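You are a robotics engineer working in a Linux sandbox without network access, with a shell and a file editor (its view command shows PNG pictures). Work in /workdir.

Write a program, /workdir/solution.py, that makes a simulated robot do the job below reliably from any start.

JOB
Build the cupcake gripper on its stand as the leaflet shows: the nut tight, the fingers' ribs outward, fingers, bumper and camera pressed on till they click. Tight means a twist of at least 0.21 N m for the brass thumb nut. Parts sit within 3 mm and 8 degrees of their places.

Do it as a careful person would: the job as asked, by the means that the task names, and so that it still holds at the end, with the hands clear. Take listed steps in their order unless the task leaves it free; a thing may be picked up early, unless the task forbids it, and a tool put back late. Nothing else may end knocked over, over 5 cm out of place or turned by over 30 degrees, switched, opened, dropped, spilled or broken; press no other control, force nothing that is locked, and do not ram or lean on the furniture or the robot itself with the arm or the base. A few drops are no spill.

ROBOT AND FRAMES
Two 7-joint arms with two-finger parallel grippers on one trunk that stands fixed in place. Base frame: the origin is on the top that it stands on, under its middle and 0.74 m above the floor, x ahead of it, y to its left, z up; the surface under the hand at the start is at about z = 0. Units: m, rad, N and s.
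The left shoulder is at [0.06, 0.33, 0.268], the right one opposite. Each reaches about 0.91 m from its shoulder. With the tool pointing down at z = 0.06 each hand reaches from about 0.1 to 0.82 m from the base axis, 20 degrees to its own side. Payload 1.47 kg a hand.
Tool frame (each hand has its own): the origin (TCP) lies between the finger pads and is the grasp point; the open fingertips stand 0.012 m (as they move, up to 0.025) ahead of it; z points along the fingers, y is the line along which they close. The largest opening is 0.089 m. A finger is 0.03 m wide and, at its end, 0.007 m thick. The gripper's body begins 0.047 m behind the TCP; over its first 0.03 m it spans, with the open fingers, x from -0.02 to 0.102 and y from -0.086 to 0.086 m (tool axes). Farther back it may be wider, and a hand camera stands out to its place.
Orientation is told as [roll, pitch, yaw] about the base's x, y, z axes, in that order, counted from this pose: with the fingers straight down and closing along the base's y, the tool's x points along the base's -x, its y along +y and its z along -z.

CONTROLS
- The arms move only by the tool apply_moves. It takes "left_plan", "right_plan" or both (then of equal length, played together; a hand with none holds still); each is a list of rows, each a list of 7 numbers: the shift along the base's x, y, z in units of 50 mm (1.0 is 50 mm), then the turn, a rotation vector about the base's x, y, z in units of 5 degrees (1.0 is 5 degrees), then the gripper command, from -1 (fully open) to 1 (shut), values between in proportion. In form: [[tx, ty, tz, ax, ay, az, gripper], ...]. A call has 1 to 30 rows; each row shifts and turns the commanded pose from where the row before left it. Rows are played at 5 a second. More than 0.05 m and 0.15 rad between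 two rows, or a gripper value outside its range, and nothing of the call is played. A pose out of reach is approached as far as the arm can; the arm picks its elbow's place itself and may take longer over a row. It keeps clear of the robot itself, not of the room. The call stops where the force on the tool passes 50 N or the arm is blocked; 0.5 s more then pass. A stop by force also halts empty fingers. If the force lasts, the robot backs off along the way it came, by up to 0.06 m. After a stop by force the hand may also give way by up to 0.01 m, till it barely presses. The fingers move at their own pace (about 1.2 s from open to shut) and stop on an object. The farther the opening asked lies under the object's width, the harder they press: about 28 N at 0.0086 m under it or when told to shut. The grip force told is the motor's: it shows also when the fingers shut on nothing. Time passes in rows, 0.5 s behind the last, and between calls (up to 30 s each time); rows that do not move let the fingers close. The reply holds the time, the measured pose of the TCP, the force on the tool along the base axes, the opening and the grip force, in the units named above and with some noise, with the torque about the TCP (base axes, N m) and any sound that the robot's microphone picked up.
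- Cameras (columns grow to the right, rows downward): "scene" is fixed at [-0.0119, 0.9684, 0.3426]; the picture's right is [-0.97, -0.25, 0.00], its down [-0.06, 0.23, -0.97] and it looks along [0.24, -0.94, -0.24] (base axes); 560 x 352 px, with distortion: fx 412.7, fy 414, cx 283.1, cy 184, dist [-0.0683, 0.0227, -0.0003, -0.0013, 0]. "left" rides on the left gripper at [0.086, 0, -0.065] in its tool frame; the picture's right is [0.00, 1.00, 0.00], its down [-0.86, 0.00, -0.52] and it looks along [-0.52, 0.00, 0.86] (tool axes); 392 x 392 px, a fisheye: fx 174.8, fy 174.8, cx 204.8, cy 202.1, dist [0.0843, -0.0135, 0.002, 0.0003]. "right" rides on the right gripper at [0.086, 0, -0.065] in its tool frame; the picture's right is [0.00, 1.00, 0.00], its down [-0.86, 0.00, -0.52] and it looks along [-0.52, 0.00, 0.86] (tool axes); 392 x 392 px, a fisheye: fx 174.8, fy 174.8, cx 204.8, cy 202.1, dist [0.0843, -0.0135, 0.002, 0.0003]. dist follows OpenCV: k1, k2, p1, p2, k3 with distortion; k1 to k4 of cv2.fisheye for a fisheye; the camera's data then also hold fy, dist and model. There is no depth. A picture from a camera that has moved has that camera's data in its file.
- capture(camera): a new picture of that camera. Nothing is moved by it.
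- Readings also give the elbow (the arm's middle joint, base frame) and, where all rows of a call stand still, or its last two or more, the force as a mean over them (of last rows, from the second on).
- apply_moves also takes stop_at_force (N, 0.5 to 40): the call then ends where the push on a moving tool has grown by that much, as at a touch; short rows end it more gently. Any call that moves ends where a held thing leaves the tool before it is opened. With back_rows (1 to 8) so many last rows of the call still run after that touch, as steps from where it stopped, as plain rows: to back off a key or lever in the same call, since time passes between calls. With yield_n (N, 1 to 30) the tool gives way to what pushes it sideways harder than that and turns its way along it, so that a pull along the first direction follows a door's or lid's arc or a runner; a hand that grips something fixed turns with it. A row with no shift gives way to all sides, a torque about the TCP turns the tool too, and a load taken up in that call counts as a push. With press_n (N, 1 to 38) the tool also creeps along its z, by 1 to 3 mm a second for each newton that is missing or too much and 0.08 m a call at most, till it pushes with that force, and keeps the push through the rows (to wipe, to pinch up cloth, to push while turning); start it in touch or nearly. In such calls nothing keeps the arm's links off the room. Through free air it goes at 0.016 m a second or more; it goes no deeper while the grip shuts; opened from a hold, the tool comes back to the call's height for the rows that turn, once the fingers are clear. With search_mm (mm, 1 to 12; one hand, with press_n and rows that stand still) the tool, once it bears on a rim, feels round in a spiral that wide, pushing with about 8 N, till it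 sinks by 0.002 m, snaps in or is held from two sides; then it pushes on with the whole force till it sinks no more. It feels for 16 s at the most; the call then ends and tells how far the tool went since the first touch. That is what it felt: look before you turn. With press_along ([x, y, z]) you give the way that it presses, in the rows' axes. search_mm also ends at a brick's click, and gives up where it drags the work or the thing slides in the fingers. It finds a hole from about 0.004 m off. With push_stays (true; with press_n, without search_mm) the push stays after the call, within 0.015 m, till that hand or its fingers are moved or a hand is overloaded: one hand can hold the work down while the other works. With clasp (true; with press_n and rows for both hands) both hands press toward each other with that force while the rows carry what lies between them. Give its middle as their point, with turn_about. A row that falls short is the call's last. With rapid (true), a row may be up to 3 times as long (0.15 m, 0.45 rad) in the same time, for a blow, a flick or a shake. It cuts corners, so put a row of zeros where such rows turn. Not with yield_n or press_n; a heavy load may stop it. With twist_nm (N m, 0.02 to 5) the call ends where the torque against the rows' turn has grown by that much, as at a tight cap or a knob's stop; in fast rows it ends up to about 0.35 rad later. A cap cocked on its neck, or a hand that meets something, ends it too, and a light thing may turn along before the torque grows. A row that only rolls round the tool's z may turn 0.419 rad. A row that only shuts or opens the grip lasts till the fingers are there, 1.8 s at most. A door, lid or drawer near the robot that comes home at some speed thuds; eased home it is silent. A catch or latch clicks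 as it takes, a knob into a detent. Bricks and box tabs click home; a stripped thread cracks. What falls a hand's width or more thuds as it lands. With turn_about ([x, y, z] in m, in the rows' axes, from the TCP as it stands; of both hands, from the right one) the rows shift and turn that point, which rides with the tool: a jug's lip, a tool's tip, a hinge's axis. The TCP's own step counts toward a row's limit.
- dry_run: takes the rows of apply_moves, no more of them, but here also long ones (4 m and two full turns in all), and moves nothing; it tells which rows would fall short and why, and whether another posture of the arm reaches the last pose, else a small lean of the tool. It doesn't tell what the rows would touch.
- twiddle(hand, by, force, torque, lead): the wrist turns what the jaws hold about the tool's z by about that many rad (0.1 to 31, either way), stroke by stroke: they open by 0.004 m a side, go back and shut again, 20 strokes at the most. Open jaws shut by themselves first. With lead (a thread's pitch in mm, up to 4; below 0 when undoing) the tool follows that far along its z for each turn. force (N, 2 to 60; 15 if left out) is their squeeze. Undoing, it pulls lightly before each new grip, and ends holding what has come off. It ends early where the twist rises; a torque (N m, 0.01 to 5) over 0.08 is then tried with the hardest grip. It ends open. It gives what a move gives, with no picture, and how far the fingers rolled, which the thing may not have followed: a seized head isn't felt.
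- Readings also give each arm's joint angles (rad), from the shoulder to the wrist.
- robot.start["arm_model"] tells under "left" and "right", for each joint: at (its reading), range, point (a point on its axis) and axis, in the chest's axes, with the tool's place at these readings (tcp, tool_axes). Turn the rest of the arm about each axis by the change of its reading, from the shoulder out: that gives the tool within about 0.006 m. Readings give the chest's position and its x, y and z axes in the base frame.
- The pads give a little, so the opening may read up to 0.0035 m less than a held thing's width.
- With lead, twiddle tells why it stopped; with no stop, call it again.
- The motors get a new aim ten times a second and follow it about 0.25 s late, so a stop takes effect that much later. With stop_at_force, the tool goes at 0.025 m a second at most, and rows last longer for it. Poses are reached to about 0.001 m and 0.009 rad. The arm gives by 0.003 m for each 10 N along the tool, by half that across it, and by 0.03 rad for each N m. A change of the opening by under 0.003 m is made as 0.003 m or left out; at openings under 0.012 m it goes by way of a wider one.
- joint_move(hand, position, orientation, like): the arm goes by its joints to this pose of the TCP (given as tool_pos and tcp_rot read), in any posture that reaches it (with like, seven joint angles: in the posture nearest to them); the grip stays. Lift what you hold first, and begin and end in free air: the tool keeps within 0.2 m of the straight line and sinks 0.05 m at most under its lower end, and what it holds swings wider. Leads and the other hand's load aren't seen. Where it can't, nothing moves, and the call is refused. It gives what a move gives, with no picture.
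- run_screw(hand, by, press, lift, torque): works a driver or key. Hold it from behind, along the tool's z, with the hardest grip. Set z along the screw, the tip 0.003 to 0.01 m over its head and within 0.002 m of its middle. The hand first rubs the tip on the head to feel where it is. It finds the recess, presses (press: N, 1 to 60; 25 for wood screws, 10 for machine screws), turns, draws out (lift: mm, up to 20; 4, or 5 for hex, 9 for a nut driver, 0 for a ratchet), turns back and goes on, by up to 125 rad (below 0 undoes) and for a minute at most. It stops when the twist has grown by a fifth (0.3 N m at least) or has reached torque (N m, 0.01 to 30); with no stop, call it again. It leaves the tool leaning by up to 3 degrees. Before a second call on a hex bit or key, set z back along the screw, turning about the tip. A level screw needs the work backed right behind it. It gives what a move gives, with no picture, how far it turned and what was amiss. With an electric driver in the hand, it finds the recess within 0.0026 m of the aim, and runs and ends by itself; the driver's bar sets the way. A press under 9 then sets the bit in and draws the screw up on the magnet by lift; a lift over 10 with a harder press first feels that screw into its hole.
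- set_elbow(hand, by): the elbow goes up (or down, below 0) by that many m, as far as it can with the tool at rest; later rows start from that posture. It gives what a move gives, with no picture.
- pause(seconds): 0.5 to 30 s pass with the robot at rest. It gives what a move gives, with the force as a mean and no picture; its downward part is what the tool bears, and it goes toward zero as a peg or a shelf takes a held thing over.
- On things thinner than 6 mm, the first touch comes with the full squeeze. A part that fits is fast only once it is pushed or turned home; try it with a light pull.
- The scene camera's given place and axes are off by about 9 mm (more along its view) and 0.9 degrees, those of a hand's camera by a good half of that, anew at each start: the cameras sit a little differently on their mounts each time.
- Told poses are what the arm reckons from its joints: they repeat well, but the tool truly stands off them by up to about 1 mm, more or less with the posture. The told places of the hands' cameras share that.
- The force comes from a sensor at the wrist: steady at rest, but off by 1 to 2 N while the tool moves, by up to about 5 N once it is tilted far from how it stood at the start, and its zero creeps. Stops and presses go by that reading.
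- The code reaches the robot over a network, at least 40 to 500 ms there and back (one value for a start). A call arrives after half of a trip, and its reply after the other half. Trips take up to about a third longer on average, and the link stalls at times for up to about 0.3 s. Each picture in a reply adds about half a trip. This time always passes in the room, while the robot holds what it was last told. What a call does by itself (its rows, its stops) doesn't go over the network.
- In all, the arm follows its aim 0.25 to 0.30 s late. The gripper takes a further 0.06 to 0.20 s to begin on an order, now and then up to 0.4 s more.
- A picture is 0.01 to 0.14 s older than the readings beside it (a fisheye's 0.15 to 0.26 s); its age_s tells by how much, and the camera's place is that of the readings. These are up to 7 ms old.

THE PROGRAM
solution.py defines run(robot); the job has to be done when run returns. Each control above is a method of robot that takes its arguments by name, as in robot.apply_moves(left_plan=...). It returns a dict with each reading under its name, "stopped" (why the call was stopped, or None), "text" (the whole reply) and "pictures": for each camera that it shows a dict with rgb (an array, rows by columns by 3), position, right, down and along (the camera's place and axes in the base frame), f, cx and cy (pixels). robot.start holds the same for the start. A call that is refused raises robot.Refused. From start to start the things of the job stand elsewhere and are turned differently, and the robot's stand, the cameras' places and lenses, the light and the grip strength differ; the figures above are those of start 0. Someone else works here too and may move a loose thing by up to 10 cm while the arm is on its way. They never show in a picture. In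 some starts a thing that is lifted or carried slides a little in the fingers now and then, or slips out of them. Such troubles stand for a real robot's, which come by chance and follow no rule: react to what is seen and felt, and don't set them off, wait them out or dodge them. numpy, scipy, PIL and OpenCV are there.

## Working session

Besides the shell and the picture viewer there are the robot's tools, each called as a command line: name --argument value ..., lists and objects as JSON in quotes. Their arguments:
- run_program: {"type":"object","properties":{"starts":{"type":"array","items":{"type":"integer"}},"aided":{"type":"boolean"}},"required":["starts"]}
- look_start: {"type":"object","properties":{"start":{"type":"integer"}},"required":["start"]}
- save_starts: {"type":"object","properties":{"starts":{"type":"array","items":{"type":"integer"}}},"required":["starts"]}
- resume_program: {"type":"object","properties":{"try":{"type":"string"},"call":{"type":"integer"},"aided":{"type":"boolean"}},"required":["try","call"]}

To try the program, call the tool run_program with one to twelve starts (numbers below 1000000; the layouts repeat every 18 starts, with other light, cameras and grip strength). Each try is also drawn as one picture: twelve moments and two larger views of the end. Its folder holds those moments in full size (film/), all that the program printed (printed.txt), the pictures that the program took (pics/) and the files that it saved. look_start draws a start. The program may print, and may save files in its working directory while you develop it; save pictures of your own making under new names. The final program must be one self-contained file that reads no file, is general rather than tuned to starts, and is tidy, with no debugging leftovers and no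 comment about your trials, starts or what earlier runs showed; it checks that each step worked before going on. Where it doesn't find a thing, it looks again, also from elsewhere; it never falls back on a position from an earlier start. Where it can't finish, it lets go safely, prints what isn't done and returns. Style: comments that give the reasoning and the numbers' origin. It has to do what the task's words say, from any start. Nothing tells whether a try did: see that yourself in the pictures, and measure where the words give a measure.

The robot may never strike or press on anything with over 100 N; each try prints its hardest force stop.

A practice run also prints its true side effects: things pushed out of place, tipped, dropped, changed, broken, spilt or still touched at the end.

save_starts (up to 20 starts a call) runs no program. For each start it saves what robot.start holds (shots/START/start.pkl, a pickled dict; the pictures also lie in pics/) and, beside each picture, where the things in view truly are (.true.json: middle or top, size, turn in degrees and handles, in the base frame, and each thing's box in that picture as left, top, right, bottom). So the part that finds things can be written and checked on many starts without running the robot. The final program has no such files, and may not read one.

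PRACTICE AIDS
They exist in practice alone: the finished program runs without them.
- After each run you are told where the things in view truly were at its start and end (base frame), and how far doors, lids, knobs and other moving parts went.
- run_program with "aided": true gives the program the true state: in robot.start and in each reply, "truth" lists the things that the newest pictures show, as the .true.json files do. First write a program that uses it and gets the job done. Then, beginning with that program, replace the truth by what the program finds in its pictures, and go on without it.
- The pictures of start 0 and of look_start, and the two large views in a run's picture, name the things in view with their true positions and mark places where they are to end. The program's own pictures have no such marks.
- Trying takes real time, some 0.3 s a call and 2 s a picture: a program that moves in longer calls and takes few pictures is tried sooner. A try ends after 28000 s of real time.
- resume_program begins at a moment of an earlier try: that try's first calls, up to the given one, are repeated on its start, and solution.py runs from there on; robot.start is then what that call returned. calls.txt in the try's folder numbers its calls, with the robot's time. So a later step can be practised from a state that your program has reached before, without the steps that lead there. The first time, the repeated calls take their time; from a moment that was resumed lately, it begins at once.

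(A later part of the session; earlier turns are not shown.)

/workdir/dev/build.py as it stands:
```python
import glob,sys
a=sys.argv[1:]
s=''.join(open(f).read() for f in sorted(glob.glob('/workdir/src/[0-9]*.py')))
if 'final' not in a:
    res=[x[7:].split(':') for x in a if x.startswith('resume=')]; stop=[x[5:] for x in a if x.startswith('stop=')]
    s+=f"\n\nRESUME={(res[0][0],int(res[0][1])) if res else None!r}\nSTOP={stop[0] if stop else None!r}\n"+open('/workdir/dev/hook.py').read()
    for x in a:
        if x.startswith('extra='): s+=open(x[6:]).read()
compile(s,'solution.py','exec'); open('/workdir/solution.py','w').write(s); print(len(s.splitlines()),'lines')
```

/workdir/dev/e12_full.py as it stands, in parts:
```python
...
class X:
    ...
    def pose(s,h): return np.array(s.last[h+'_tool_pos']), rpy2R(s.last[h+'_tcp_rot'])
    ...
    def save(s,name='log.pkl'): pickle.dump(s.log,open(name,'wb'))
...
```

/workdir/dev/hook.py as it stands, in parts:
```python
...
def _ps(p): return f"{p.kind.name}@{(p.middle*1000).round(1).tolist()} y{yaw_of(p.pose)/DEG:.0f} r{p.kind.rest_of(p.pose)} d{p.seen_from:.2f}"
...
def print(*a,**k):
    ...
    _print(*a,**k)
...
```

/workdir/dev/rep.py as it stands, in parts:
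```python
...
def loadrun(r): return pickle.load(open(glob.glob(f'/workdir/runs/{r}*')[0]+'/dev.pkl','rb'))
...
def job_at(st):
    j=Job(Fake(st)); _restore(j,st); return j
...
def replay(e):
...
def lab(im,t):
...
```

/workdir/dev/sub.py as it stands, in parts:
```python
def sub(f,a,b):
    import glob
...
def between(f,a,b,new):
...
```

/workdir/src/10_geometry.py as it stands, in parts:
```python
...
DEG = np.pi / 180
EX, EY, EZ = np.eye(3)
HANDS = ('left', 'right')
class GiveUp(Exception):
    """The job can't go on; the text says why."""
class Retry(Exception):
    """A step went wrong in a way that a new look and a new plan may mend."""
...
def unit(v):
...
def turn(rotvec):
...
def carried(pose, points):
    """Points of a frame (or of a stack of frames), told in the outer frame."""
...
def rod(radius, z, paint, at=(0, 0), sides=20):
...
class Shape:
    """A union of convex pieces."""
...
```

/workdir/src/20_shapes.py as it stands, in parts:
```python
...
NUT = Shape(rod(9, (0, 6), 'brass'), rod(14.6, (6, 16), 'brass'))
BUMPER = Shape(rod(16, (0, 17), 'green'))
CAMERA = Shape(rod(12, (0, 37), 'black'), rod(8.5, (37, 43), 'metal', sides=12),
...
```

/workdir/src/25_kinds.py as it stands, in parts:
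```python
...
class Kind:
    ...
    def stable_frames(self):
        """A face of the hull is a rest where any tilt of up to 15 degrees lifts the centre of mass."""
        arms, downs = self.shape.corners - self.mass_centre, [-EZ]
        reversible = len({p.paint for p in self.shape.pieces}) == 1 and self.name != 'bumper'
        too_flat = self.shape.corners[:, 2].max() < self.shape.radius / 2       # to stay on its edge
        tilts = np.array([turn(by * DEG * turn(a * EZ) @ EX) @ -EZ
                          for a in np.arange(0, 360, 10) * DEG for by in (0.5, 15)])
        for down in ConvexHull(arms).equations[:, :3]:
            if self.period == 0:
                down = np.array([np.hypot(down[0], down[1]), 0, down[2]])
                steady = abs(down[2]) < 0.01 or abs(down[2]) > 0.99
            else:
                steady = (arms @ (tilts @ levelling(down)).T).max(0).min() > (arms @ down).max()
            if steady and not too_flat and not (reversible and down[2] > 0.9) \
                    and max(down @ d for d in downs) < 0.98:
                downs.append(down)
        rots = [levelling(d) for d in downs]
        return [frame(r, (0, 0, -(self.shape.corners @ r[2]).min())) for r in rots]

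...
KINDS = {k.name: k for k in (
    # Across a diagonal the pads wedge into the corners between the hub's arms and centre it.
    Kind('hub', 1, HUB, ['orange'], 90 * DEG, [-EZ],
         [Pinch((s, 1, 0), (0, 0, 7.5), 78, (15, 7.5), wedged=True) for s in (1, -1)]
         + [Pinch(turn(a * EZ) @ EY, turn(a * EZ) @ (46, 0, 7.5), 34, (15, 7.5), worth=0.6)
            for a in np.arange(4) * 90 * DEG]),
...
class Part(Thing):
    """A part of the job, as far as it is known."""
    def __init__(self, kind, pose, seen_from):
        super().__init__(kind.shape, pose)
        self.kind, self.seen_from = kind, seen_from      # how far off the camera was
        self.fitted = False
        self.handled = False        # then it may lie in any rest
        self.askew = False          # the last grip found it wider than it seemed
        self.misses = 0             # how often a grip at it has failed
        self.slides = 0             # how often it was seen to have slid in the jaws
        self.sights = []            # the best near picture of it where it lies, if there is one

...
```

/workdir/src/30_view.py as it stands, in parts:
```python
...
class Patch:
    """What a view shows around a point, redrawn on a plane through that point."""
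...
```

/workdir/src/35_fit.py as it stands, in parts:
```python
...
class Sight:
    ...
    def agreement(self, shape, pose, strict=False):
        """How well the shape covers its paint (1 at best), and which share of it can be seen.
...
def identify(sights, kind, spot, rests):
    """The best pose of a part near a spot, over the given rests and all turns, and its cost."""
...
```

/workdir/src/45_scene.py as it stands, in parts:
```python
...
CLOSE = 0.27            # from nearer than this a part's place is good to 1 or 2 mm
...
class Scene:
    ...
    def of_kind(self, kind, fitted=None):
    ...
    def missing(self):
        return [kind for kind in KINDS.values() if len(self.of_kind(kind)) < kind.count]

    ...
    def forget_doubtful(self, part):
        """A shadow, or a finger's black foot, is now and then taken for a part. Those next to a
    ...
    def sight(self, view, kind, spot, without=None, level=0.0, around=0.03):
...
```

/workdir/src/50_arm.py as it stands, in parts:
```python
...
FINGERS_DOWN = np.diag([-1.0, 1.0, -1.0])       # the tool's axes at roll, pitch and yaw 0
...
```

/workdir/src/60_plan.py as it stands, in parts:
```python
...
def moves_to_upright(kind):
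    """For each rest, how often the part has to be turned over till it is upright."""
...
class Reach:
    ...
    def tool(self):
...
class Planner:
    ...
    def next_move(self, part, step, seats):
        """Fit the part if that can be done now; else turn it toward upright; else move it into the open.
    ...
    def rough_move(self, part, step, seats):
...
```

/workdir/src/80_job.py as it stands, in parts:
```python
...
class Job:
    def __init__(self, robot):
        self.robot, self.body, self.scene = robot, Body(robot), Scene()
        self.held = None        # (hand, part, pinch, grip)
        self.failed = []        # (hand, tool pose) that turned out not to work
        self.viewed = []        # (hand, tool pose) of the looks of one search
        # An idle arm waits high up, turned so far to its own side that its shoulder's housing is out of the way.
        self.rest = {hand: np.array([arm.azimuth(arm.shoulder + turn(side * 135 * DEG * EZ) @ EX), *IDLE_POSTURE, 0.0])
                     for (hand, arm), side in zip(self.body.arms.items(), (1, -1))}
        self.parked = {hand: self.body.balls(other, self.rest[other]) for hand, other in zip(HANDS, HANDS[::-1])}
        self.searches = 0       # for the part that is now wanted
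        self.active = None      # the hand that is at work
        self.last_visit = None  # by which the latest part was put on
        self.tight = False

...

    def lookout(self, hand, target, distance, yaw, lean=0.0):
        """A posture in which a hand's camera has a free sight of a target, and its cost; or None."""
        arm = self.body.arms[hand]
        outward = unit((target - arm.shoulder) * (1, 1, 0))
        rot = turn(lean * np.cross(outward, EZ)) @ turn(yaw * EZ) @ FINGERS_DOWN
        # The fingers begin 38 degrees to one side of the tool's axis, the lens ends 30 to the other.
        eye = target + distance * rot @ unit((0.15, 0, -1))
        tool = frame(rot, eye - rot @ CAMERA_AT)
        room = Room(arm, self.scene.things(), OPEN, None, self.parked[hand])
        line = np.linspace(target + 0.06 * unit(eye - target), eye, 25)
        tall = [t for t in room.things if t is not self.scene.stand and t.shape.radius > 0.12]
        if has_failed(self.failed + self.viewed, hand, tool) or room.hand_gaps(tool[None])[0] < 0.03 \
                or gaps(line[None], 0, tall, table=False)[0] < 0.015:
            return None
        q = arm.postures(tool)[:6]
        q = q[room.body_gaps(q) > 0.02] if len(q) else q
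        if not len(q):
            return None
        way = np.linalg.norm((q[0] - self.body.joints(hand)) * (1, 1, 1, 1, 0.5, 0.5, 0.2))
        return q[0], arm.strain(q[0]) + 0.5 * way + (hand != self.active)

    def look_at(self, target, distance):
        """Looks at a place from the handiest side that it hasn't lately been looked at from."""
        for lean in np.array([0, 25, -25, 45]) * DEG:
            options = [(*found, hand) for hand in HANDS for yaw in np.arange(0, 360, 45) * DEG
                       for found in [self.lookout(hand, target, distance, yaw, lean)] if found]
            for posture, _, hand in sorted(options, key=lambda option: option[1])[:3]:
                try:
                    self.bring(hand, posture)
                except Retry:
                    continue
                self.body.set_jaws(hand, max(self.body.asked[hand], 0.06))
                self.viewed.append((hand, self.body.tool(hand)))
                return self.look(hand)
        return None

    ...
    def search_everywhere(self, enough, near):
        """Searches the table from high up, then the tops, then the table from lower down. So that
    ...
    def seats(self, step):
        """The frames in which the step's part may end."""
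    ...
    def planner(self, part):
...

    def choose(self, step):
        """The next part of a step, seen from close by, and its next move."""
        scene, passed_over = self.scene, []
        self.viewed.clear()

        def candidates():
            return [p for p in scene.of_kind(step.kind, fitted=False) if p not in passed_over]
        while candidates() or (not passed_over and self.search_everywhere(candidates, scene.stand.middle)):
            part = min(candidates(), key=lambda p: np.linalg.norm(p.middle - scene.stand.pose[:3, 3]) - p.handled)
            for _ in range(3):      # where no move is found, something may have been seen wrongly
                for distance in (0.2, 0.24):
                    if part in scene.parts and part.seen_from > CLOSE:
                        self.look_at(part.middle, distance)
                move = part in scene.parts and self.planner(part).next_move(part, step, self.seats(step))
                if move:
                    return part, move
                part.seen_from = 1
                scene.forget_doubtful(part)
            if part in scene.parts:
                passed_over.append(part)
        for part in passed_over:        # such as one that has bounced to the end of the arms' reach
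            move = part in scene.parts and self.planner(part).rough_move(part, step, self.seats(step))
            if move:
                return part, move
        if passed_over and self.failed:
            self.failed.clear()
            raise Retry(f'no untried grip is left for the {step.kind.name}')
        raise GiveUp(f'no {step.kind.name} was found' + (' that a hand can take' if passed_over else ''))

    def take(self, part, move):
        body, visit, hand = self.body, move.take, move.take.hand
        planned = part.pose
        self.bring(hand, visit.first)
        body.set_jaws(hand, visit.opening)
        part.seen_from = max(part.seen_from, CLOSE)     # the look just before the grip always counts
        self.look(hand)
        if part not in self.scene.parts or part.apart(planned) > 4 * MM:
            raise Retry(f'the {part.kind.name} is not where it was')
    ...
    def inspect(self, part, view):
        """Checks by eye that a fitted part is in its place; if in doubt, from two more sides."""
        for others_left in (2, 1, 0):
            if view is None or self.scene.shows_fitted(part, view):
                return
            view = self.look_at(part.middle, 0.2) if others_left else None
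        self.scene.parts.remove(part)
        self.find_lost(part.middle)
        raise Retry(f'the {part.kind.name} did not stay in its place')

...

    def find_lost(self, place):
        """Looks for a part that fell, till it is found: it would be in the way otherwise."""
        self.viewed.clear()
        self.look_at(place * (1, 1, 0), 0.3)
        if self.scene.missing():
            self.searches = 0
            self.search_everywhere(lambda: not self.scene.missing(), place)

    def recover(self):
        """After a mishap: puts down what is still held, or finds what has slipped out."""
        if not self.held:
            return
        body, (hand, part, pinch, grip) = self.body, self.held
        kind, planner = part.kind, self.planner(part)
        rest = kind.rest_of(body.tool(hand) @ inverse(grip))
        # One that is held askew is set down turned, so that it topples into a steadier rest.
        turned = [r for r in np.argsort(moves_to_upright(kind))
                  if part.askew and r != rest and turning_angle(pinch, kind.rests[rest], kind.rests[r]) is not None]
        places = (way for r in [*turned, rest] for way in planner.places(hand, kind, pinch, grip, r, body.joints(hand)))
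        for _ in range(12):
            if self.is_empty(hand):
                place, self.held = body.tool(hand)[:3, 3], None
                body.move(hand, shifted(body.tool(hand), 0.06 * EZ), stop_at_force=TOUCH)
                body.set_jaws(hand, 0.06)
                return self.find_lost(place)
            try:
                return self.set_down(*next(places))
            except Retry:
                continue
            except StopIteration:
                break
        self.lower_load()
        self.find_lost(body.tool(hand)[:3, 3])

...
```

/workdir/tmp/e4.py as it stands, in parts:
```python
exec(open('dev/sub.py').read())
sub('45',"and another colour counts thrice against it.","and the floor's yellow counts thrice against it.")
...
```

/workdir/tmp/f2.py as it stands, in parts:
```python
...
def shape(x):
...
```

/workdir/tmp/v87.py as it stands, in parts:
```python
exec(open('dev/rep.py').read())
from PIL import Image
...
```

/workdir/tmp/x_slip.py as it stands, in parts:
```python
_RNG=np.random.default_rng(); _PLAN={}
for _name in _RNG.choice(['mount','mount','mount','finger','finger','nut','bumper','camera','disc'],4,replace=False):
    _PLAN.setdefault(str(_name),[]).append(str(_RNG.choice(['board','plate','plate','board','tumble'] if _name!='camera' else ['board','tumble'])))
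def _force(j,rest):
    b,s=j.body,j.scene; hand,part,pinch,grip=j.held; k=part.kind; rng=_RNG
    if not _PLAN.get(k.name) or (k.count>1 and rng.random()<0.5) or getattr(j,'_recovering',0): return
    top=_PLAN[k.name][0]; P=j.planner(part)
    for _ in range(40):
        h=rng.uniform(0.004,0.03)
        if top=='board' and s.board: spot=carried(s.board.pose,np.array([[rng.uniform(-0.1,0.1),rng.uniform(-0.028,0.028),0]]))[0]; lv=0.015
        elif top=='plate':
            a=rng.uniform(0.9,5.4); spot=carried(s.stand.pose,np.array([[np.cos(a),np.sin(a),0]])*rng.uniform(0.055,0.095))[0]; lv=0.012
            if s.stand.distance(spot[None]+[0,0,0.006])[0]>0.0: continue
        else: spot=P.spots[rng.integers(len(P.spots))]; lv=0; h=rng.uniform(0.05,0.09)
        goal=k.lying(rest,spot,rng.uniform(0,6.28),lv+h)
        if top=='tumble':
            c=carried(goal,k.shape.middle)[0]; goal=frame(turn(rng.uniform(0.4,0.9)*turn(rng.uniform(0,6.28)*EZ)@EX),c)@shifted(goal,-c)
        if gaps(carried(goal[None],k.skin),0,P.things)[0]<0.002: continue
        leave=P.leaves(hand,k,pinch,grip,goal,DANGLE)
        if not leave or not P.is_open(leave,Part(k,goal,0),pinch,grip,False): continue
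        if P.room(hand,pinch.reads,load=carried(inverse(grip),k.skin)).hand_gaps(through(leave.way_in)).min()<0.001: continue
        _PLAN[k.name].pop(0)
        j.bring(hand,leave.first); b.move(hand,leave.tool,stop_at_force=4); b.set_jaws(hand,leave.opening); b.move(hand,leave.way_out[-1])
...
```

```bash
cd /workdir; cat src/30_view.py; cat dev/hook.py
```

```text
# --------------------------------------------------------------------------
# Pictures
# --------------------------------------------------------------------------

class View:
    """A picture of a hand's fisheye, with the camera's frame (right, down, along).
    `hue` is that of the table in this camera's other pictures, if it is known."""

    def __init__(self, picture, hue=None):
        self.data = picture
        self.rgb = np.asarray(picture['rgb'], np.float32)
        self.told = frame(np.column_stack([picture[k] for k in ('right', 'down', 'along')]),
                          picture['position'])
        self.pose = self.told
        self.own = []               # the robot's moving parts, as they stood
        self.table, self.hue = self.table_colour(hue)

    @property
    def eye(self):
        return self.pose[:3, 3]

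    def pixels(self, points, pose=None):
        pose = self.pose if pose is None else pose
        rays = (points - pose[:3, 3]) @ pose[:3, :3]
        across = np.hypot(rays[..., 0], rays[..., 1]) + 1e-12
        angle = np.arctan2(across, rays[..., 2])
        bent = angle * np.polyval([*self.data['dist'][::-1], 1], angle ** 2) / across
        return np.stack([self.data['cx'] + self.data['f'] * bent * rays[..., 0],
                         self.data['cy'] + self.data['fy'] * bent * rays[..., 1]], -1)

    def colours(self, points):
        """The colours in which a grid of points appears, and where the lens shows them at all."""
        spots = self.pixels(points).astype(np.float32)
        radius = np.hypot(spots[..., 0] - self.data['cx'], spots[..., 1] - self.data['cy'])
        # The round picture of the lens fades out from about 198 px off its middle.
        shown = (radius < 197) & (spots > 1).all(-1) & (spots < np.array(self.rgb.shape[1::-1]) - 2).all(-1)
        return cv2.remap(self.rgb, spots, None, cv2.INTER_CUBIC).clip(0), shown

    def table_colour(self, hue):
        """The brown of the table top, and its hue (red and blue over green, as logarithms). All
        colours are judged against it, which takes out the light and the camera's cast."""
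        spread = np.linspace(-1.2, 1.2, 50) * max(self.eye[2], 0.2)
        ground = np.stack([*np.meshgrid(spread, spread), np.zeros((50, 50))], -1) + self.eye * (1, 1, 0)
        rgb, shown = self.colours(ground)
        rgb = rgb[shown & (rgb[..., 1] > 30)] + 1
        hues = np.log(rgb[:, ::2] / rgb[:, 1:2])

        def around(middle, width):
            off = np.linalg.norm(hues - middle, axis=1)
            return off <= max(width, np.quantile(off, 0.02))
        if hue is None:
            # Its red is 1.22 and its blue 0.785 of its green, give or take 20 % for a camera's cast.
            # Paper, plate and bench may come as near to that, but of the common hues it is the reddest.
            near = hues[around(np.log([1.22, 0.785]), 0.22)]
            alike = (np.linalg.norm(near[:, None] - near, axis=2) < 0.04).sum(1)
            hue = max(near[alike > 0.3 * alike.max()], key=lambda h: h[0])
        for _ in range(3):
            brown = around(hue, 0.1)
            hue = np.median(hues[brown], axis=0)
        return np.median(rgb[brown], axis=0), hue


class Patch:
    """What a view shows around a point, redrawn on a plane through that point."""

    def __init__(self, view, centre, half, size, level=False):
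        self.view, self.centre, self.size, self.step = view, np.array(centre), size, 2 * half / size
        along = -EZ if level else unit(centre - view.eye)
        right = EX if level else unit(np.cross(view.pose[:3, 1], along))
        self.axes = np.column_stack([right, np.cross(along, right), along])
        self.foot = (self.centre - view.eye) @ self.axes
        rows, cols = np.indices((size, size))
        self.rgb, self.shown = view.colours(self.points(cols, rows))

    def points(self, cols, rows):
        offsets = (np.stack([cols, rows], -1) - (self.size - 1) / 2) * self.step
        return self.centre + offsets @ self.axes[:, :2].T

    def on_level(self, height):
        """Where each pixel's line of sight meets a level plane."""
        rays = self.points(*np.indices(self.shown.shape)[::-1]) - self.view.eye
        return self.view.eye + rays * (height - self.view.eye[2]) / np.minimum(rays[..., 2:], -MM)

    def spots(self, points):
        """Columns and rows of points; those that aren't in front are left out."""
        rays = (points - self.view.eye) @ self.axes
        rays = rays[rays[:, 2] > 0.02 * self.foot[2]]
        return (rays[:, :2] * self.foot[2] / rays[:, 2:] - self.foot[:2]) / self.step + (self.size - 1) / 2

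    def fill(self, image, points, colour, zoom=1):
        spots = (self.spots(points) + 0.5) * zoom - 0.5
        if len(spots) > 2:
            outline = cv2.convexHull(np.round(spots.clip(-2e4, 2e4) * 16).astype(np.int32))
            cv2.fillConvexPoly(image, outline, colour, shift=4)

    def cover(self, things, margin, counts=lambda piece, top: True):
        """The mask of what the things' pieces hide, widened by a margin. They are drawn from
        low to high, so a piece that doesn't count clears the mask where it lies over others."""
        mask = np.zeros((self.size, self.size), np.uint8)
        outlines = [(carried(thing.pose, piece.dots), piece) for thing in things for piece in thing.shape.pieces]
        for points, piece in sorted(outlines, key=lambda outline: outline[0][:, 2].max()):
            self.fill(mask, points, int(counts(piece, points[:, 2].max())))
        return cv2.distanceTransform(1 - mask, cv2.DIST_L2, 3) * self.step <= margin

    def draw(self, shape, pose, paints):
        """Which share of each pixel shows each paint of a shape (drawn three times as fine)."""
        image = np.zeros((3 * self.size, 3 * self.size, len(paints)), np.uint8)
        eye = (self.view.eye - pose[:3, 3]) @ pose[:3, :3]
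        for piece in sorted(shape.pieces, key=lambda p: -np.linalg.norm(p.middle - eye)):
            self.fill(image, carried(pose, piece.corners), [255 * shows_as(piece.paint, p) for p in paints], 3)
        small = cv2.resize(image, (self.size, self.size), interpolation=cv2.INTER_AREA)
        return small.reshape(self.size, self.size, -1).astype(np.float32) / 255

    def evidence(self, paint):
        """How surely each pixel shows a paint, from 0 to 1."""
        rgb = self.rgb / self.view.table
        # In a glint on brass the red is cut off (at 230 to 255); it is really about as strong as the green.
        glint = (self.rgb[..., 0] > 220) & (self.rgb[..., 2] < 0.7 * self.rgb[..., 1])
        rgb[glint, 0] = rgb[glint, :2].max(-1)
        light = rgb.mean(-1)
        tint = (rgb[..., 0] - rgb[..., 1] + 1j * (rgb[..., 2] - rgb[..., 1])) / (light + 0.02)
        if paint == 'table':
            return ramp(abs(tint - GREY / 5), 0.2, 0.12) * ramp(light, 0.3, 0.45)
        if paint in TINTS:
            share = tint / TINTS[paint][0]      # 0 on the table, 1 on the paint
            off_hue = abs(np.angle(share)) / DEG - TINTS[paint][1]
            found = ramp(share.real, 0.25, 0.75) * ramp(off_hue, 6, -6) * ramp(light, 0.15, 0.3)
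            if paint == 'brass':
                # In a stronger glint the green is cut off too; a grey as bright would have 1.2 times
                # as much blue. Where it is all white, it counts as far as it borders on brass.
                red, green, blue = self.rgb.transpose(2, 0, 1)
                washed = green > np.maximum(215, 0.94 * red)
                found = np.maximum(found, washed * (blue < 0.93 * green) * ramp(rgb[..., 2] - 1.16 * rgb[..., 1], 0, -0.3))
                found = np.maximum(found, ndimage.binary_propagation(found > 0.5, mask=washed | (found > 0.5)) & washed)
            return found
        # Glare greys the table too, by up to half: grey counts from the table's own nearby.
        share = tint / GREY
        bare = self.shown & (abs(share - 0.2) < 0.45) & (light > 0.6)
        reach = 0.015 / self.step
        glare = blurred(bare * share.real, reach) / (blurred(bare, reach) + 0.02)
        grey = ramp((share.real - glare) / (1 - glare), 0.3, 0.75) * ramp(abs(np.angle(share)) / DEG, 55, 40)
        dark = ramp(light, 0.45, 0.3)       # near black the hue is noise; no shadow is as dark
        if paint == 'cool':
            return np.maximum(grey, dark)
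        not_blue = ramp(share.real, 2.3, 1.7)       # the fingers' blue lies on beyond grey
        if paint == 'white':
            return not_blue * grey * ramp(light, 0.5, 0.75)
        return not_blue * np.maximum(grey * (ramp(light, 0.95, 0.7) if paint == 'black' else 1), dark)


# A paint's tint is red less green and (imaginary) blue less green, over the mean of the
# three, with the table's colour as 1, 1, 1. With it, the degrees that its hue may stray.
TINTS = {'orange': (0.49 - 0.43j, 23), 'red': (1.1 + 0.02j, 22), 'green': (-0.79 - 0.51j, 35),
         'blue': (-0.57 + 0.62j, 35), 'brass': (0.06 - 0.62j, 23)}
GREY = -0.165 + 0.21j
GREYS = ('white', 'metal', 'black')


def shows_as(paint, sought):
    return paint in {'grey': GREYS, 'cool': (*GREYS, 'blue')}.get(sought, (sought,))


def ramp(value, none, full):
    return np.clip((value - none) / (full - none), 0, 1).astype(np.float32)


def blurred(image, sigma):
    return cv2.GaussianBlur(image.astype(np.float32), (0, 0), sigma).reshape(image.shape)
def _pi(k,p): return k.pinches.index(p) if p in k.pinches else -1


# ======== development hook ========
import pickle, time, traceback, json, os
_T=open('trace.txt','w'); _LOG=[]; _N=[0]; _STATES={}; _J=[None]; _T0=time.process_time()
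def _tr(*a):
    print(*a,file=_T,flush=True)
class _Wrap:
    def __init__(s,r): s._r=r; s.start=r.start; s.Refused=r.Refused; s.truth=r.start.get('truth')
    def __getattr__(s,name):
        f=getattr(s._r,name)
        def g(**k):
            _N[0]+=1
            try: r=f(**k)
            except s.Refused as e:
                _N[0]-=1; _tr(_N[0],name,'REFUSED',e,k.get('hand'),np.round(k.get('position',0),3),np.round(k.get('like',0),2)); raise
            if name=='capture':
                s.truth=r.get('truth'); _tr(_N[0],'capture',k['camera']); return r
            h=k.get('hand') or ('left' if 'left_plan' in k else 'right')
            o={a:b for a,b in k.items() if 'plan' not in a and a not in('hand','position','orientation','like')}
            if h+'_plan' in k:
                P=np.array(k[h+'_plan']); o['n']=len(P); o['d']=(P[:,:3].sum(0)*50).round(1).tolist(); o['g']=round(float(P[0,6]),2)
            if 'like' in k: o['dq']=round(float(abs(np.array(k['like'])-r[h+'_joint angles']).max()),2); o['q']=np.round(r[h+'_joint angles'],1).tolist()
            ex=[l.replace('the force on the tool changed by as much as was asked','FORCE').split('; the commanded')[0][:150] for l in r['text'].split('\n') if not l.startswith(('left_','right_','chest','time_s')) and 'joints allow' not in l]
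            if h+'_tool_pos' in r:
                _tr(_N[0],name[:5],h[0],' '.join(f'{a[:6]}={b}' for a,b in o.items()),'p',(np.array(r[h+'_tool_pos'])*1000).round(1).tolist(),'r',np.degrees(r[h+'_tcp_rot']).round(1).tolist(),'F',r[h+'_contact_force'],'Tz',r[h+'_ft_torque'][2],'w',round(r[h+'_width']*1000,1),r[h+'_grasp_force'],*ex)
            else: _tr(_N[0],name,ex)
            return r
        return g
def _state(j):
    s=j.scene; b=j.body
    return pickle.loads(pickle.dumps(dict(stand=s.stand and s.stand.pose,leaflet=s.leaflet and s.leaflet.pose,board=s.board and s.board.pose,seen=s.seen,bare=s.bare,votes=s.votes,
        parts=[(p.kind.name,{k:v for k,v in vars(p).items() if k not in('kind','shape','sights')}) for p in s.parts],
        held=j.held and (j.held[0],j.held[1].kind.name,_pi(j.held[1].kind,j.held[2]),j.held[3]),
        body={k:v for k,v in vars(b).items() if k not in('robot','arms','reading')},reading={k:v for k,v in b.reading.items() if k not in('pictures',)},
        job={k:v for k,v in vars(j).items() if k not in('robot','body','scene','held','last_visit')},start={k:j.robot.start[k] for k in('arm_model','chest position','chest axes')})))
def _restore(j,st):
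    s=j.scene
    s.stand,s.leaflet,s.board=[None if st[k] is None else Thing(S,st[k]) for k,S in(('stand',STAND),('leaflet',LEAFLET),('board',BOARD))]
    s.board_votes=5*(s.board is not None)
    s.seen,s.votes=st['seen'].copy(),st.get('votes',st['bare']).astype(int); s.parts=[]
    for n,d in st['parts']:
        p=Part(KINDS[n],d['pose'],0); vars(p).update(d); s.parts.append(p)
    vars(j.body).update(st['body']); j.body.reading=st['reading']; vars(j).update(st['job'])
    h=st['held']; j.held=h and (h[0],Part(KINDS[h[1]],np.eye(4),0),KINDS[h[1]].pinches[h[2]],h[3])
def _after(cls,name,fn):
    old=getattr(cls,name)
    def new(self,*a,**k):
        r=old(self,*a,**k); fn(self,r,*a,**k); return r
    setattr(cls,name,new)
def _before(cls,name,fn):
    old=getattr(cls,name)
    def new(self,*a,**k):
        fn(self,*a,**k); return old(self,*a,**k)
    setattr(cls,name,new)
def _ps(p): return f"{p.kind.name}@{(p.middle*1000).round(1).tolist()} y{yaw_of(p.pose)/DEG:.0f} r{p.kind.rest_of(p.pose)} d{p.seen_from:.2f}"
def _err(p,truth):
    T=[t for t in truth or [] if t['name'].endswith(p.kind.name) or (p.kind.name in('hub','disc','nut') and p.kind.name in t['name'])]
    if not T: return ''
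    t=min(T,key=lambda t:np.linalg.norm(t['centre']-p.middle))
    return f" truth{((t['centre']-p.middle)*1000).round(1).tolist()} yaw{t['yaw']} tilt{t['tilt']}"
def _saw(b,v,hand,picture=None):
    j=_J[0]; _LOG.append(dict(n=_N[0],hand=hand,pic=v.data,state=_state(j),truth=j.robot.truth))
_after(Body,'view',_saw)
def _held_err(j,v,hand):
    if j.held:
        h,p,_,g=j.held; q=Part(p.kind,j.body.tool(h)@inverse(g),0); _tr('    HELD',_ps(q),'tilt%.0f'%(np.arccos(q.pose[2,2].clip(-1,1))/DEG),_err(q,j.robot.truth))
_after(Body,'view',lambda b,v,hand,picture=None:_held_err(_J[0],v,hand))
_old_update=Scene.update
def _update(s,v,*a):
    was={p:p.pose for p in s.parts}; t=time.process_time(); _old_update(s,v,*a); truth=_J[0].robot.truth
    for p in was:
        if p not in s.parts: _tr('    - lost',_ps(p))
    for p in s.parts:
        if p not in was: _tr('    + new',_ps(p),_err(p,truth))
        elif was[p] is not p.pose and (p.seen_from<0.2 or np.linalg.norm(p.pose-was[p])>0.3): _tr('    ~',_ps(p),'by %.1f'%(1000*np.linalg.norm(carried(p.pose,p.shape.corners)-carried(was[p],p.shape.corners),axis=1).max()),_err(p,truth))
    if time.process_time()-t>4: _tr('    update %.1fs'%(time.process_time()-t))
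Scene.update=_update
def _chosen(j,r,step):
    p,m=r; lean=np.arccos(-m.take.tool[2,2].clip(-1,1))/DEG
    _tr(f"CHOSE {_ps(p)} {m.take.hand} pinch{_pi(p.kind,m.pinch)} lean{lean:.0f} open{m.take.opening*1000:.0f} cost{m.take.cost:.1f}/{m.leave.cost:.1f} final={m.final} goal{(m.goal[:3,3]*1000).round(1).tolist()} cpu{time.process_time()-_T0:.0f}")
_after(Job,'choose',_chosen)
def _mark(j,step):
    _STATES[_N[0]]=_state(j); _tr('STATE',_N[0],step.kind.name)
_before(Job,'choose',_mark)
_after(Job,'find_stand',lambda j,r:_tr('STAND',(j.scene.stand.pose[:2,3]*1000).round(1),round(yaw_of(j.scene.stand.pose)/DEG,1),'bias',(j.body.bias['left']*1000).round(1),'corr',[(c[:3,3]*1000).round(1).tolist() for c in j.body.correction.values()],'leaflet',j.scene.leaflet and j.scene.leaflet.pose[:2,3].round(3),'board',j.scene.board and j.scene.board.pose[:2,3].round(3)))
_after(Scene,'shows_fitted',lambda s,r,part,view:_tr('INSPECT',r,_ps(part),np.round(np.array(s.sight(view,part.kind,part.middle,part,level=part.pose[2,3]+0.012).agreement(part.shape,part.pose),float),2),_err(part,_J[0].robot.truth),'hub',_ps(s.of_kind(KINDS['hub'],True)[0]),_err(s.of_kind(KINDS['hub'],True)[0],_J[0].robot.truth)))
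_print=print
def print(*a,**k):
    if 'file' not in k: _print('PRINT',*a,file=_T,flush=True); a=(f'[{_N[0]}]',)+a
    _print(*a,**k)
_old_init=Job.__init__
def _init(j,robot):
    st=None
    if RESUME:
        st=pickle.load(open(f'/workdir/runs/{RESUME[0]}/dev.pkl','rb'))['states'][RESUME[1]]; robot.start.update(st['start']); _N[0]=RESUME[1]
    _old_init(j,robot); _J[0]=j
    if st: _restore(j,st)
Job.__init__=_init
if RESUME: Job.survey=lambda j:None
if STOP:
    def _stop(j,step):
        if step.kind.name==STOP: raise GiveUp('dev stop')
    _before(Job,'fit',_stop)
_run=run
def run(robot):
    try: _run(_Wrap(robot))
    except Exception: print(traceback.format_exc()[-1500:])
    finally:
        print('calls',_N[0],'pics',len(_LOG),'cpu %.0f'%(time.process_time()-_T0)); pickle.dump(dict(log=_LOG,states=_STATES,end=_state(_J[0])),open('dev.pkl','wb'))
```

```bash
cd /workdir; export OMP_NUM_THREADS=1; cat > tmp/c97.py <<'E'
exec(open('dev/rep.py').read())
from PIL import Image
D=loadrun('043_start97')
st=D['states'][991]; j=job_at(st)
for p in j.scene.parts:
    if not p.fitted: print(_ps(p),p.handled)
print('board',j.scene.board.pose[:2,3],'stand',j.scene.stand.pose[:2,3])
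for e in D['log']:
    if e['n']>960:
        print(e['n'],[_ps(Part(KINDS[n],d['pose'],d['seen_from'])) for n,d in e['state']['parts'] if not d['fitted']], [(t['name'],t['centre']) for t in e['truth'] or [] if 'camera' in t['name']])
D=loadrun('043_start104'); ims=[]
for e in D['log']:
    T=[t for t in e['truth'] or [] if 'bumper' in t['name']]
    if T and 420<e['n']<520 and not e['state']['held']:
        j,v=replay(e); c=np.array(T[0]['centre'])
        if np.linalg.norm(c-v.eye)<0.3:
            ims.append(lab(Patch(v,c,0.03,200).rgb.clip(0,255).astype('u1'),f"{e['n']} tilt{T[0]['tilt']} d{np.linalg.norm(c-v.eye):.2f}"))
ims=ims[:14]; ims+=[ims[0]*0]*(-len(ims)%7)
Image.fromarray(np.vstack([np.hstack(ims[i:i+7]) for i in range(0,len(ims),7)])).save('tmp/b104.png')
E
python3 tmp/c97.py
```

```text
camera@[906.7, -437.3, 12.0] y-2 r1 d1.00 False
board [0.80313768 0.04932839] stand [ 0.57072391 -0.04009473]
964 ['camera@[539.4, 48.4, 12.0] y-3 r1 d0.17', 'camera@[906.7, -437.3, 12.0] y-2 r1 d0.43'] [('black camera', [0.54, 0.051, 0.012])]
970 ['camera@[539.4, 48.4, 12.0] y-3 r1 d0.27', 'camera@[906.7, -437.3, 12.0] y-2 r1 d0.43'] [('black camera', [0.54, 0.051, 0.012])]
986 ['camera@[906.7, -437.3, 12.0] y-2 r1 d0.43'] [('black camera', [0.745, 0.042, 0.027])]
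991 ['camera@[906.7, -437.3, 12.0] y-2 r1 d0.43'] [('black camera', [0.745, 0.042, 0.027])]
```

View /workdir/tmp/b104.png

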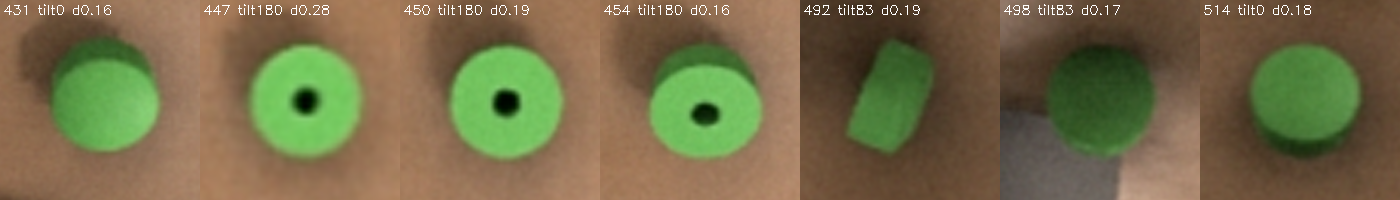

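```bash
cd /workdir; export OMP_NUM_THREADS=1; cp -r src bak/src_043; cat > tmp/e1.py <<'E'
exec(open('dev/sub.py').read())
sub('20',"BUMPER = Shape(rod(16, (0, 17), 'green'))","BUMPER = Shape(rod(16, (0, 17), 'green'), rod(4, (0, 0.2), 'black', sides=12))      # body, the stud's hole")
sub('25',"reversible = len({p.paint for p in self.shape.pieces}) == 1 and self.name != 'bumper'","reversible = len({p.paint for p in self.shape.pieces}) == 1")
sub('25',"""        self.misses = 0             # how often""","""        self.passed_over = False    # no move was found for it, so it may be something else
        self.misses = 0             # how often""")
sub('45',"if len(self.of_kind(kind)) < kind.count]","if sum(not p.passed_over for p in self.of_kind(kind)) < kind.count]")
sub('80',"""        self.searches = 0       # for the part that is now wanted
""","""        self.searches = 0       # for the part that is now wanted
        self.dropped = set()    # the kinds of which a part has fallen
""")
sub('80','''    def lookout(self, hand, target, distance, yaw, lean=0.0):
        """A posture in which a hand's camera has a free sight of a target, and its cost; or None."""
        arm = self.body.arms[hand]
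        outward = unit((target - arm.shoulder) * (1, 1, 0))
        rot = turn(lean * np.cross(outward, EZ)) @ turn(yaw * EZ) @ FINGERS_DOWN
''','''    def lookout(self, hand, target, distance, yaw, lean=0.0, toward=None):
        """A posture in which a hand's camera has a free sight of a target, and its cost; or None.
        The fingers lean toward a given direction, or else away from the shoulder."""
        arm = self.body.arms[hand]
        toward = target - arm.shoulder if toward is None else toward
        rot = turn(lean * unit(np.cross(toward, EZ))) @ turn(yaw * EZ) @ FINGERS_DOWN
''')
sub('80','''    def look_at(self, target, distance):
        """Looks at a place from the handiest side that it hasn't lately been looked at from."""
        for lean in np.array([0, 25, -25, 45]) * DEG:
            options = [(*found, hand) for hand in HANDS for yaw in np.arange(0, 360, 45) * DEG
                       for found in [self.lookout(hand, target, distance, yaw, lean)] if found]
''','''    def look_at(self, target, distance, leans=(0, 25, -25, 45), toward=None):
        """Looks at a place from the handiest side that it hasn't lately been looked at from."""
        for lean in np.array(leans) * DEG:
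            options = [(*found, hand) for hand in HANDS for yaw in np.arange(0, 360, 45) * DEG
                       for found in [self.lookout(hand, target, distance, yaw, lean, toward)] if found]
''')
between('80','    def choose(self, step):','    def take(self, part, move):','''    def examine(self, part):
        """Looks at a part from close by. Seen from within its plane of symmetry, a mount has the same
        outline upright, tipped or upside down; so one that may have tumbled is also viewed from its side."""
        for distance in (0.2, 0.24):
            if part in self.scene.parts and part.seen_from > CLOSE:
                self.look_at(part.middle, distance)
        side = part.pose[:3, 1]
        if part in self.scene.parts and part.kind.name == 'mount' and abs(side[2]) < 0.5 \\
                and (part.handled or part.kind in self.dropped):
            part.seen_from = max(part.seen_from, CLOSE)     # so that this look counts
            self.look_at(part.middle, 0.2, (45, -45, 30, -30), side)

    def choose(self, step):
        """The next part of a step, seen from close by, and its next move."""
        scene = self.scene
        self.viewed.clear()
        for part in scene.parts:
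            part.passed_over = False

        def loose(passed_over=False):
            return [p for p in scene.of_kind(step.kind, fitted=False) if p.passed_over == passed_over]
        while loose() or self.search_everywhere(loose, scene.stand.middle):
            part = min(loose(), key=lambda p: np.linalg.norm(p.middle - scene.stand.pose[:3, 3]) - p.handled)
            for _ in range(3):      # where no move is found, something may have been seen wrongly
                self.examine(part)
                move = part in scene.parts and self.planner(part).next_move(part, step, self.seats(step))
                if move:
                    return part, move
                part.seen_from = 1
                scene.forget_doubtful(part)
            part.passed_over = True
            for part in [] if loose() else loose(passed_over=True):     # it may have bounced to the end of the reach
                move = self.planner(part).rough_move(part, step, self.seats(step))
                if move:
                    return part, move
        if loose(passed_over=True) and self.failed:
            self.failed.clear()
            raise Retry(f'no untried grip is left for the {step.kind.name}')
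        raise GiveUp(f'no {step.kind.name} was found' + (' that a hand can take' if loose(passed_over=True) else ''))

''')
sub('80',"        self.find_lost(part.middle)\n","        self.find_lost(part.kind, part.middle)\n")
sub('80','''    def find_lost(self, place):
        """Looks for a part that fell, till it is found: it would be in the way otherwise."""
''','''    def find_lost(self, kind, place):
        """Looks for a part that fell, till it is found: it would be in the way otherwise."""
        self.dropped.add(kind)
''')
sub('80',"return self.find_lost(place)","return self.find_lost(kind, place)")
sub('80',"self.find_lost(body.tool(hand)[:3, 3])","self.find_lost(kind, body.tool(hand)[:3, 3])")
E
cat dev/sub.py; python3 tmp/e1.py; sed -n '/def choose/,/def take/p' src/80_job.py | tail -12; python3 dev/build.py; cat dev/load.py
```

```text
def sub(f,a,b):
    import glob
    f=f if '/' in f else glob.glob(f'/workdir/src/{f}*.py')[0]
    s=open(f).read(); assert s.count(a)==1,(f,s.count(a),a); open(f,'w').write(s.replace(a,b))
def between(f,a,b,new):
    import glob
    f=f if '/' in f else glob.glob(f'/workdir/src/{f}*.py')[0]
    s=open(f).read(); i=s.index(a); j=s.index(b,i) if b else len(s); open(f,'w').write(s[:i]+new+s[j:])
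                scene.forget_doubtful(part)
            part.passed_over = True
            for part in [] if loose() else loose(passed_over=True):     # it may have bounced to the end of the reach
                move = self.planner(part).rough_move(part, step, self.seats(step))
                if move:
                    return part, move
        if loose(passed_over=True) and self.failed:
            self.failed.clear()
            raise Retry(f'no untried grip is left for the {step.kind.name}')
        raise GiveUp(f'no {step.kind.name} was found' + (' that a hand can take' if loose(passed_over=True) else ''))

    def take(self, part, move):
2483 lines
import glob,sys,pickle,json
sys.path.insert(0,'/workdir/dev')
for f in sorted(glob.glob(__import__('os').environ.get('SRC','/workdir/src')+'/[0-9]*.py')): exec(compile(open(f).read(),f,'exec'))
from view import grid,wr
def overlay(patch,things,col=(255,255,0),zoom=1,gain=1.0):
    im=cv2.resize(np.clip(patch.rgb*gain,0,255).astype('u1'),None,fx=zoom,fy=zoom,interpolation=cv2.INTER_CUBIC)
    for t in things:
        for p in t.shape.pieces:
            P=carried(t.pose,p.corners); S=(patch.spots(P)+0.5)*zoom-0.5
            if len(S)<len(P): continue
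            S=np.round(S.clip(-5000,5000)*16).astype(int); h=p.hull; eye=(patch.view.eye-t.pose[:3,3])@t.pose[:3,:3]
            front=h.equations[:,:3]@eye+h.equations[:,3]>0
            for i,s in enumerate(h.simplices):
                for k,j in enumerate(h.neighbors[i]):
                    c=h.equations[i,:3]@h.equations[j,:3]
                    if front[i] and (not front[j] or c<0.8):
                        a,b=np.delete(s,k); cv2.line(im,tuple(S[a].tolist()),tuple(S[b].tolist()),col,1,cv2.LINE_AA,4)
    return im
def toolpose(r,h): return frame(Rotation.from_euler('xyz',r[h+'_tcp_rot']).as_matrix()@np.diag([-1.,1,-1]),r[h+'_tool_pos'])
def truepose(t):
    k=[k for n,k in KINDS.items() if t['name'].endswith(n) or (n=='hub' and 'hub' in t['name'])][0]; c=np.array(t['centre']); a=t['yaw']*DEG
    if k.name=='finger' and t['tilt']>45:
        A=np.array([np.cos(a),np.sin(a),0]); B=np.cross(EZ,A); R=np.c_[A,EZ,-B]; return k,frame(R,c+0.0025*A+0.039*B+[0,0,0.001])
    if k.name=='camera' and t['tilt']>45:
        A=np.array([np.cos(a),np.sin(a),0]); return k,frame(np.c_[-EZ,np.cross(EZ,A),A],c-0.0215*A)
    P=flat(c[0],c[1],a,t['foot_top_z'][0])
    if k.name=='mount': P=P@frame(pos=(0.003,0,0))
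    if k.name=='finger': P=P@frame(pos=(0.0025,0,0))
    return k,P
```

```bash
cd /workdir; export OMP_NUM_THREADS=1; ls runs/*/dev.pkl | wc -l; cat > tmp/bump.py <<'E'
exec(open('dev/rep.py').read())
import os
k=KINDS['bumper']; print([r[2,:3].round(2) for r in k.rests],k.usual,moves_to_upright(k))
out=[]
for f in sorted(glob.glob('runs/*/dev.pkl'))[-70:]:
    try: D=pickle.load(open(f,'rb'))
    except Exception: continue
    for e in D['log']:
        st=e['state']
        if st['held'] or st['stand'] is None: continue
        P=[d for n,d in st['parts'] if n=='bumper' and not d['fitted']]
        if not P: continue
        c=carried(P[0]['pose'],k.shape.middle)[0]
        if np.linalg.norm(c-np.array(e['pic']['position']))>0.26: continue
        try: j,v=replay(e)
        except Exception as x: continue
        p=j.scene.of_kind(k)[0]; s=j.scene.sight(v,k,c,p)
        m,vis=s.agreement(k.shape,p.pose)
        if vis<0.4 or m<0.6: continue
        C=[identify([s],k,c,[r])[1] for r in range(3)]
        T=[t['tilt'] for t in e['truth'] or [] if 'bumper' in t['name']]
        out.append((f.split('/')[1],e['n'],T,round(vis,2),np.round(C)))
up=[o for o in out if not o[2] or o[2][0]<10]
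ud=[i for i,r in enumerate(k.rests) if r[2,2]<-0.9][0]
print(len(up),np.sort([o[4][ud]/o[4][0] for o in up]).round(2)[:25])
for o in out:
    if (o[2] and o[2][0]>=10) or o[4][ud]<0.9*o[4][0]: print(o)
E
time python3 tmp/bump.py
```

```text
155
[array([0., 0., 1.]), array([-1.,  0.,  0.]), array([-0.,  0., -1.])] [0] [0. 1. 2.]
254 [1.   1.   1.   1.02 1.03 1.21 1.21 1.23 1.25 1.25 1.32 1.33 1.35 1.35
 1.36 1.37 1.37 1.38 1.4  1.4  1.42 1.44 1.45 1.46 1.48]
('043_start104', 450, [180], np.float32(1.0), array([ 33., 231.,  15.]))
('043_start104', 454, [180], np.float32(1.0), array([ 46., 101.,  46.]))
('043_start104', 492, [83], np.float32(1.0), array([231.,  11., 275.]))
('043_start104', 498, [83], np.float32(0.73), array([26.,  8., 36.]))
real	0m26.102s
user	0m23.040s
sys	0m2.157s
```

```bash
cd /workdir; export OMP_NUM_THREADS=1; cat > tmp/e2.py <<'E'
exec(open('dev/sub.py').read())
between('80','    def examine(self, part):','    def choose(self, step):','''    def examine(self, part):
        """Looks at a part from close by. Two kinds get a further look if they may have tumbled: the bumper
        from straight above, where its hole shows if it is upside down, and a mount from its side, since
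        from within its plane of symmetry it has the same outline upright, tipped or upside down."""
        for distance in (0.2, 0.24):
            if part in self.scene.parts and part.seen_from > CLOSE:
                self.look_at(part.middle, distance)
        side, leans = part.pose[:3, 1], {'bumper': [0], 'mount': [45, -45, 30, -30]}.get(part.kind.name)
        if leans and abs(side[2]) < 0.5 and part in self.scene.parts and (part.handled or part.kind in self.dropped):
            part.seen_from = max(part.seen_from, CLOSE)     # so that this look counts
            self.look_at(part.middle, 0.2, leans, side)

''')
sub('20',"rod(4, (0, 0.2), 'black', sides=12))","rod(4.3, (0, 0.2), 'black', sides=12))")
E
python3 tmp/e2.py
python3 - <<'E'
s=open('/workdir/tmp/x_slip.py').read()
a=s.index("for _name in _RNG"); b=s.index("def _force")
s2=s[:a]+"_PLAN['mount']=[str(x) for x in _RNG.choice(['tumble','tumble','tumble','board'],5)]\n"+s[b:]
s2=s2.replace("(k.count>1 and rng.random()<0.5)","(k.count>1 and rng.random()<0.25)")
open('/workdir/tmp/x_mount.py','w').write(s2)
E
python3 dev/build.py stop=disc extra=tmp/x_mount.py
```

```text
2523 lines
```

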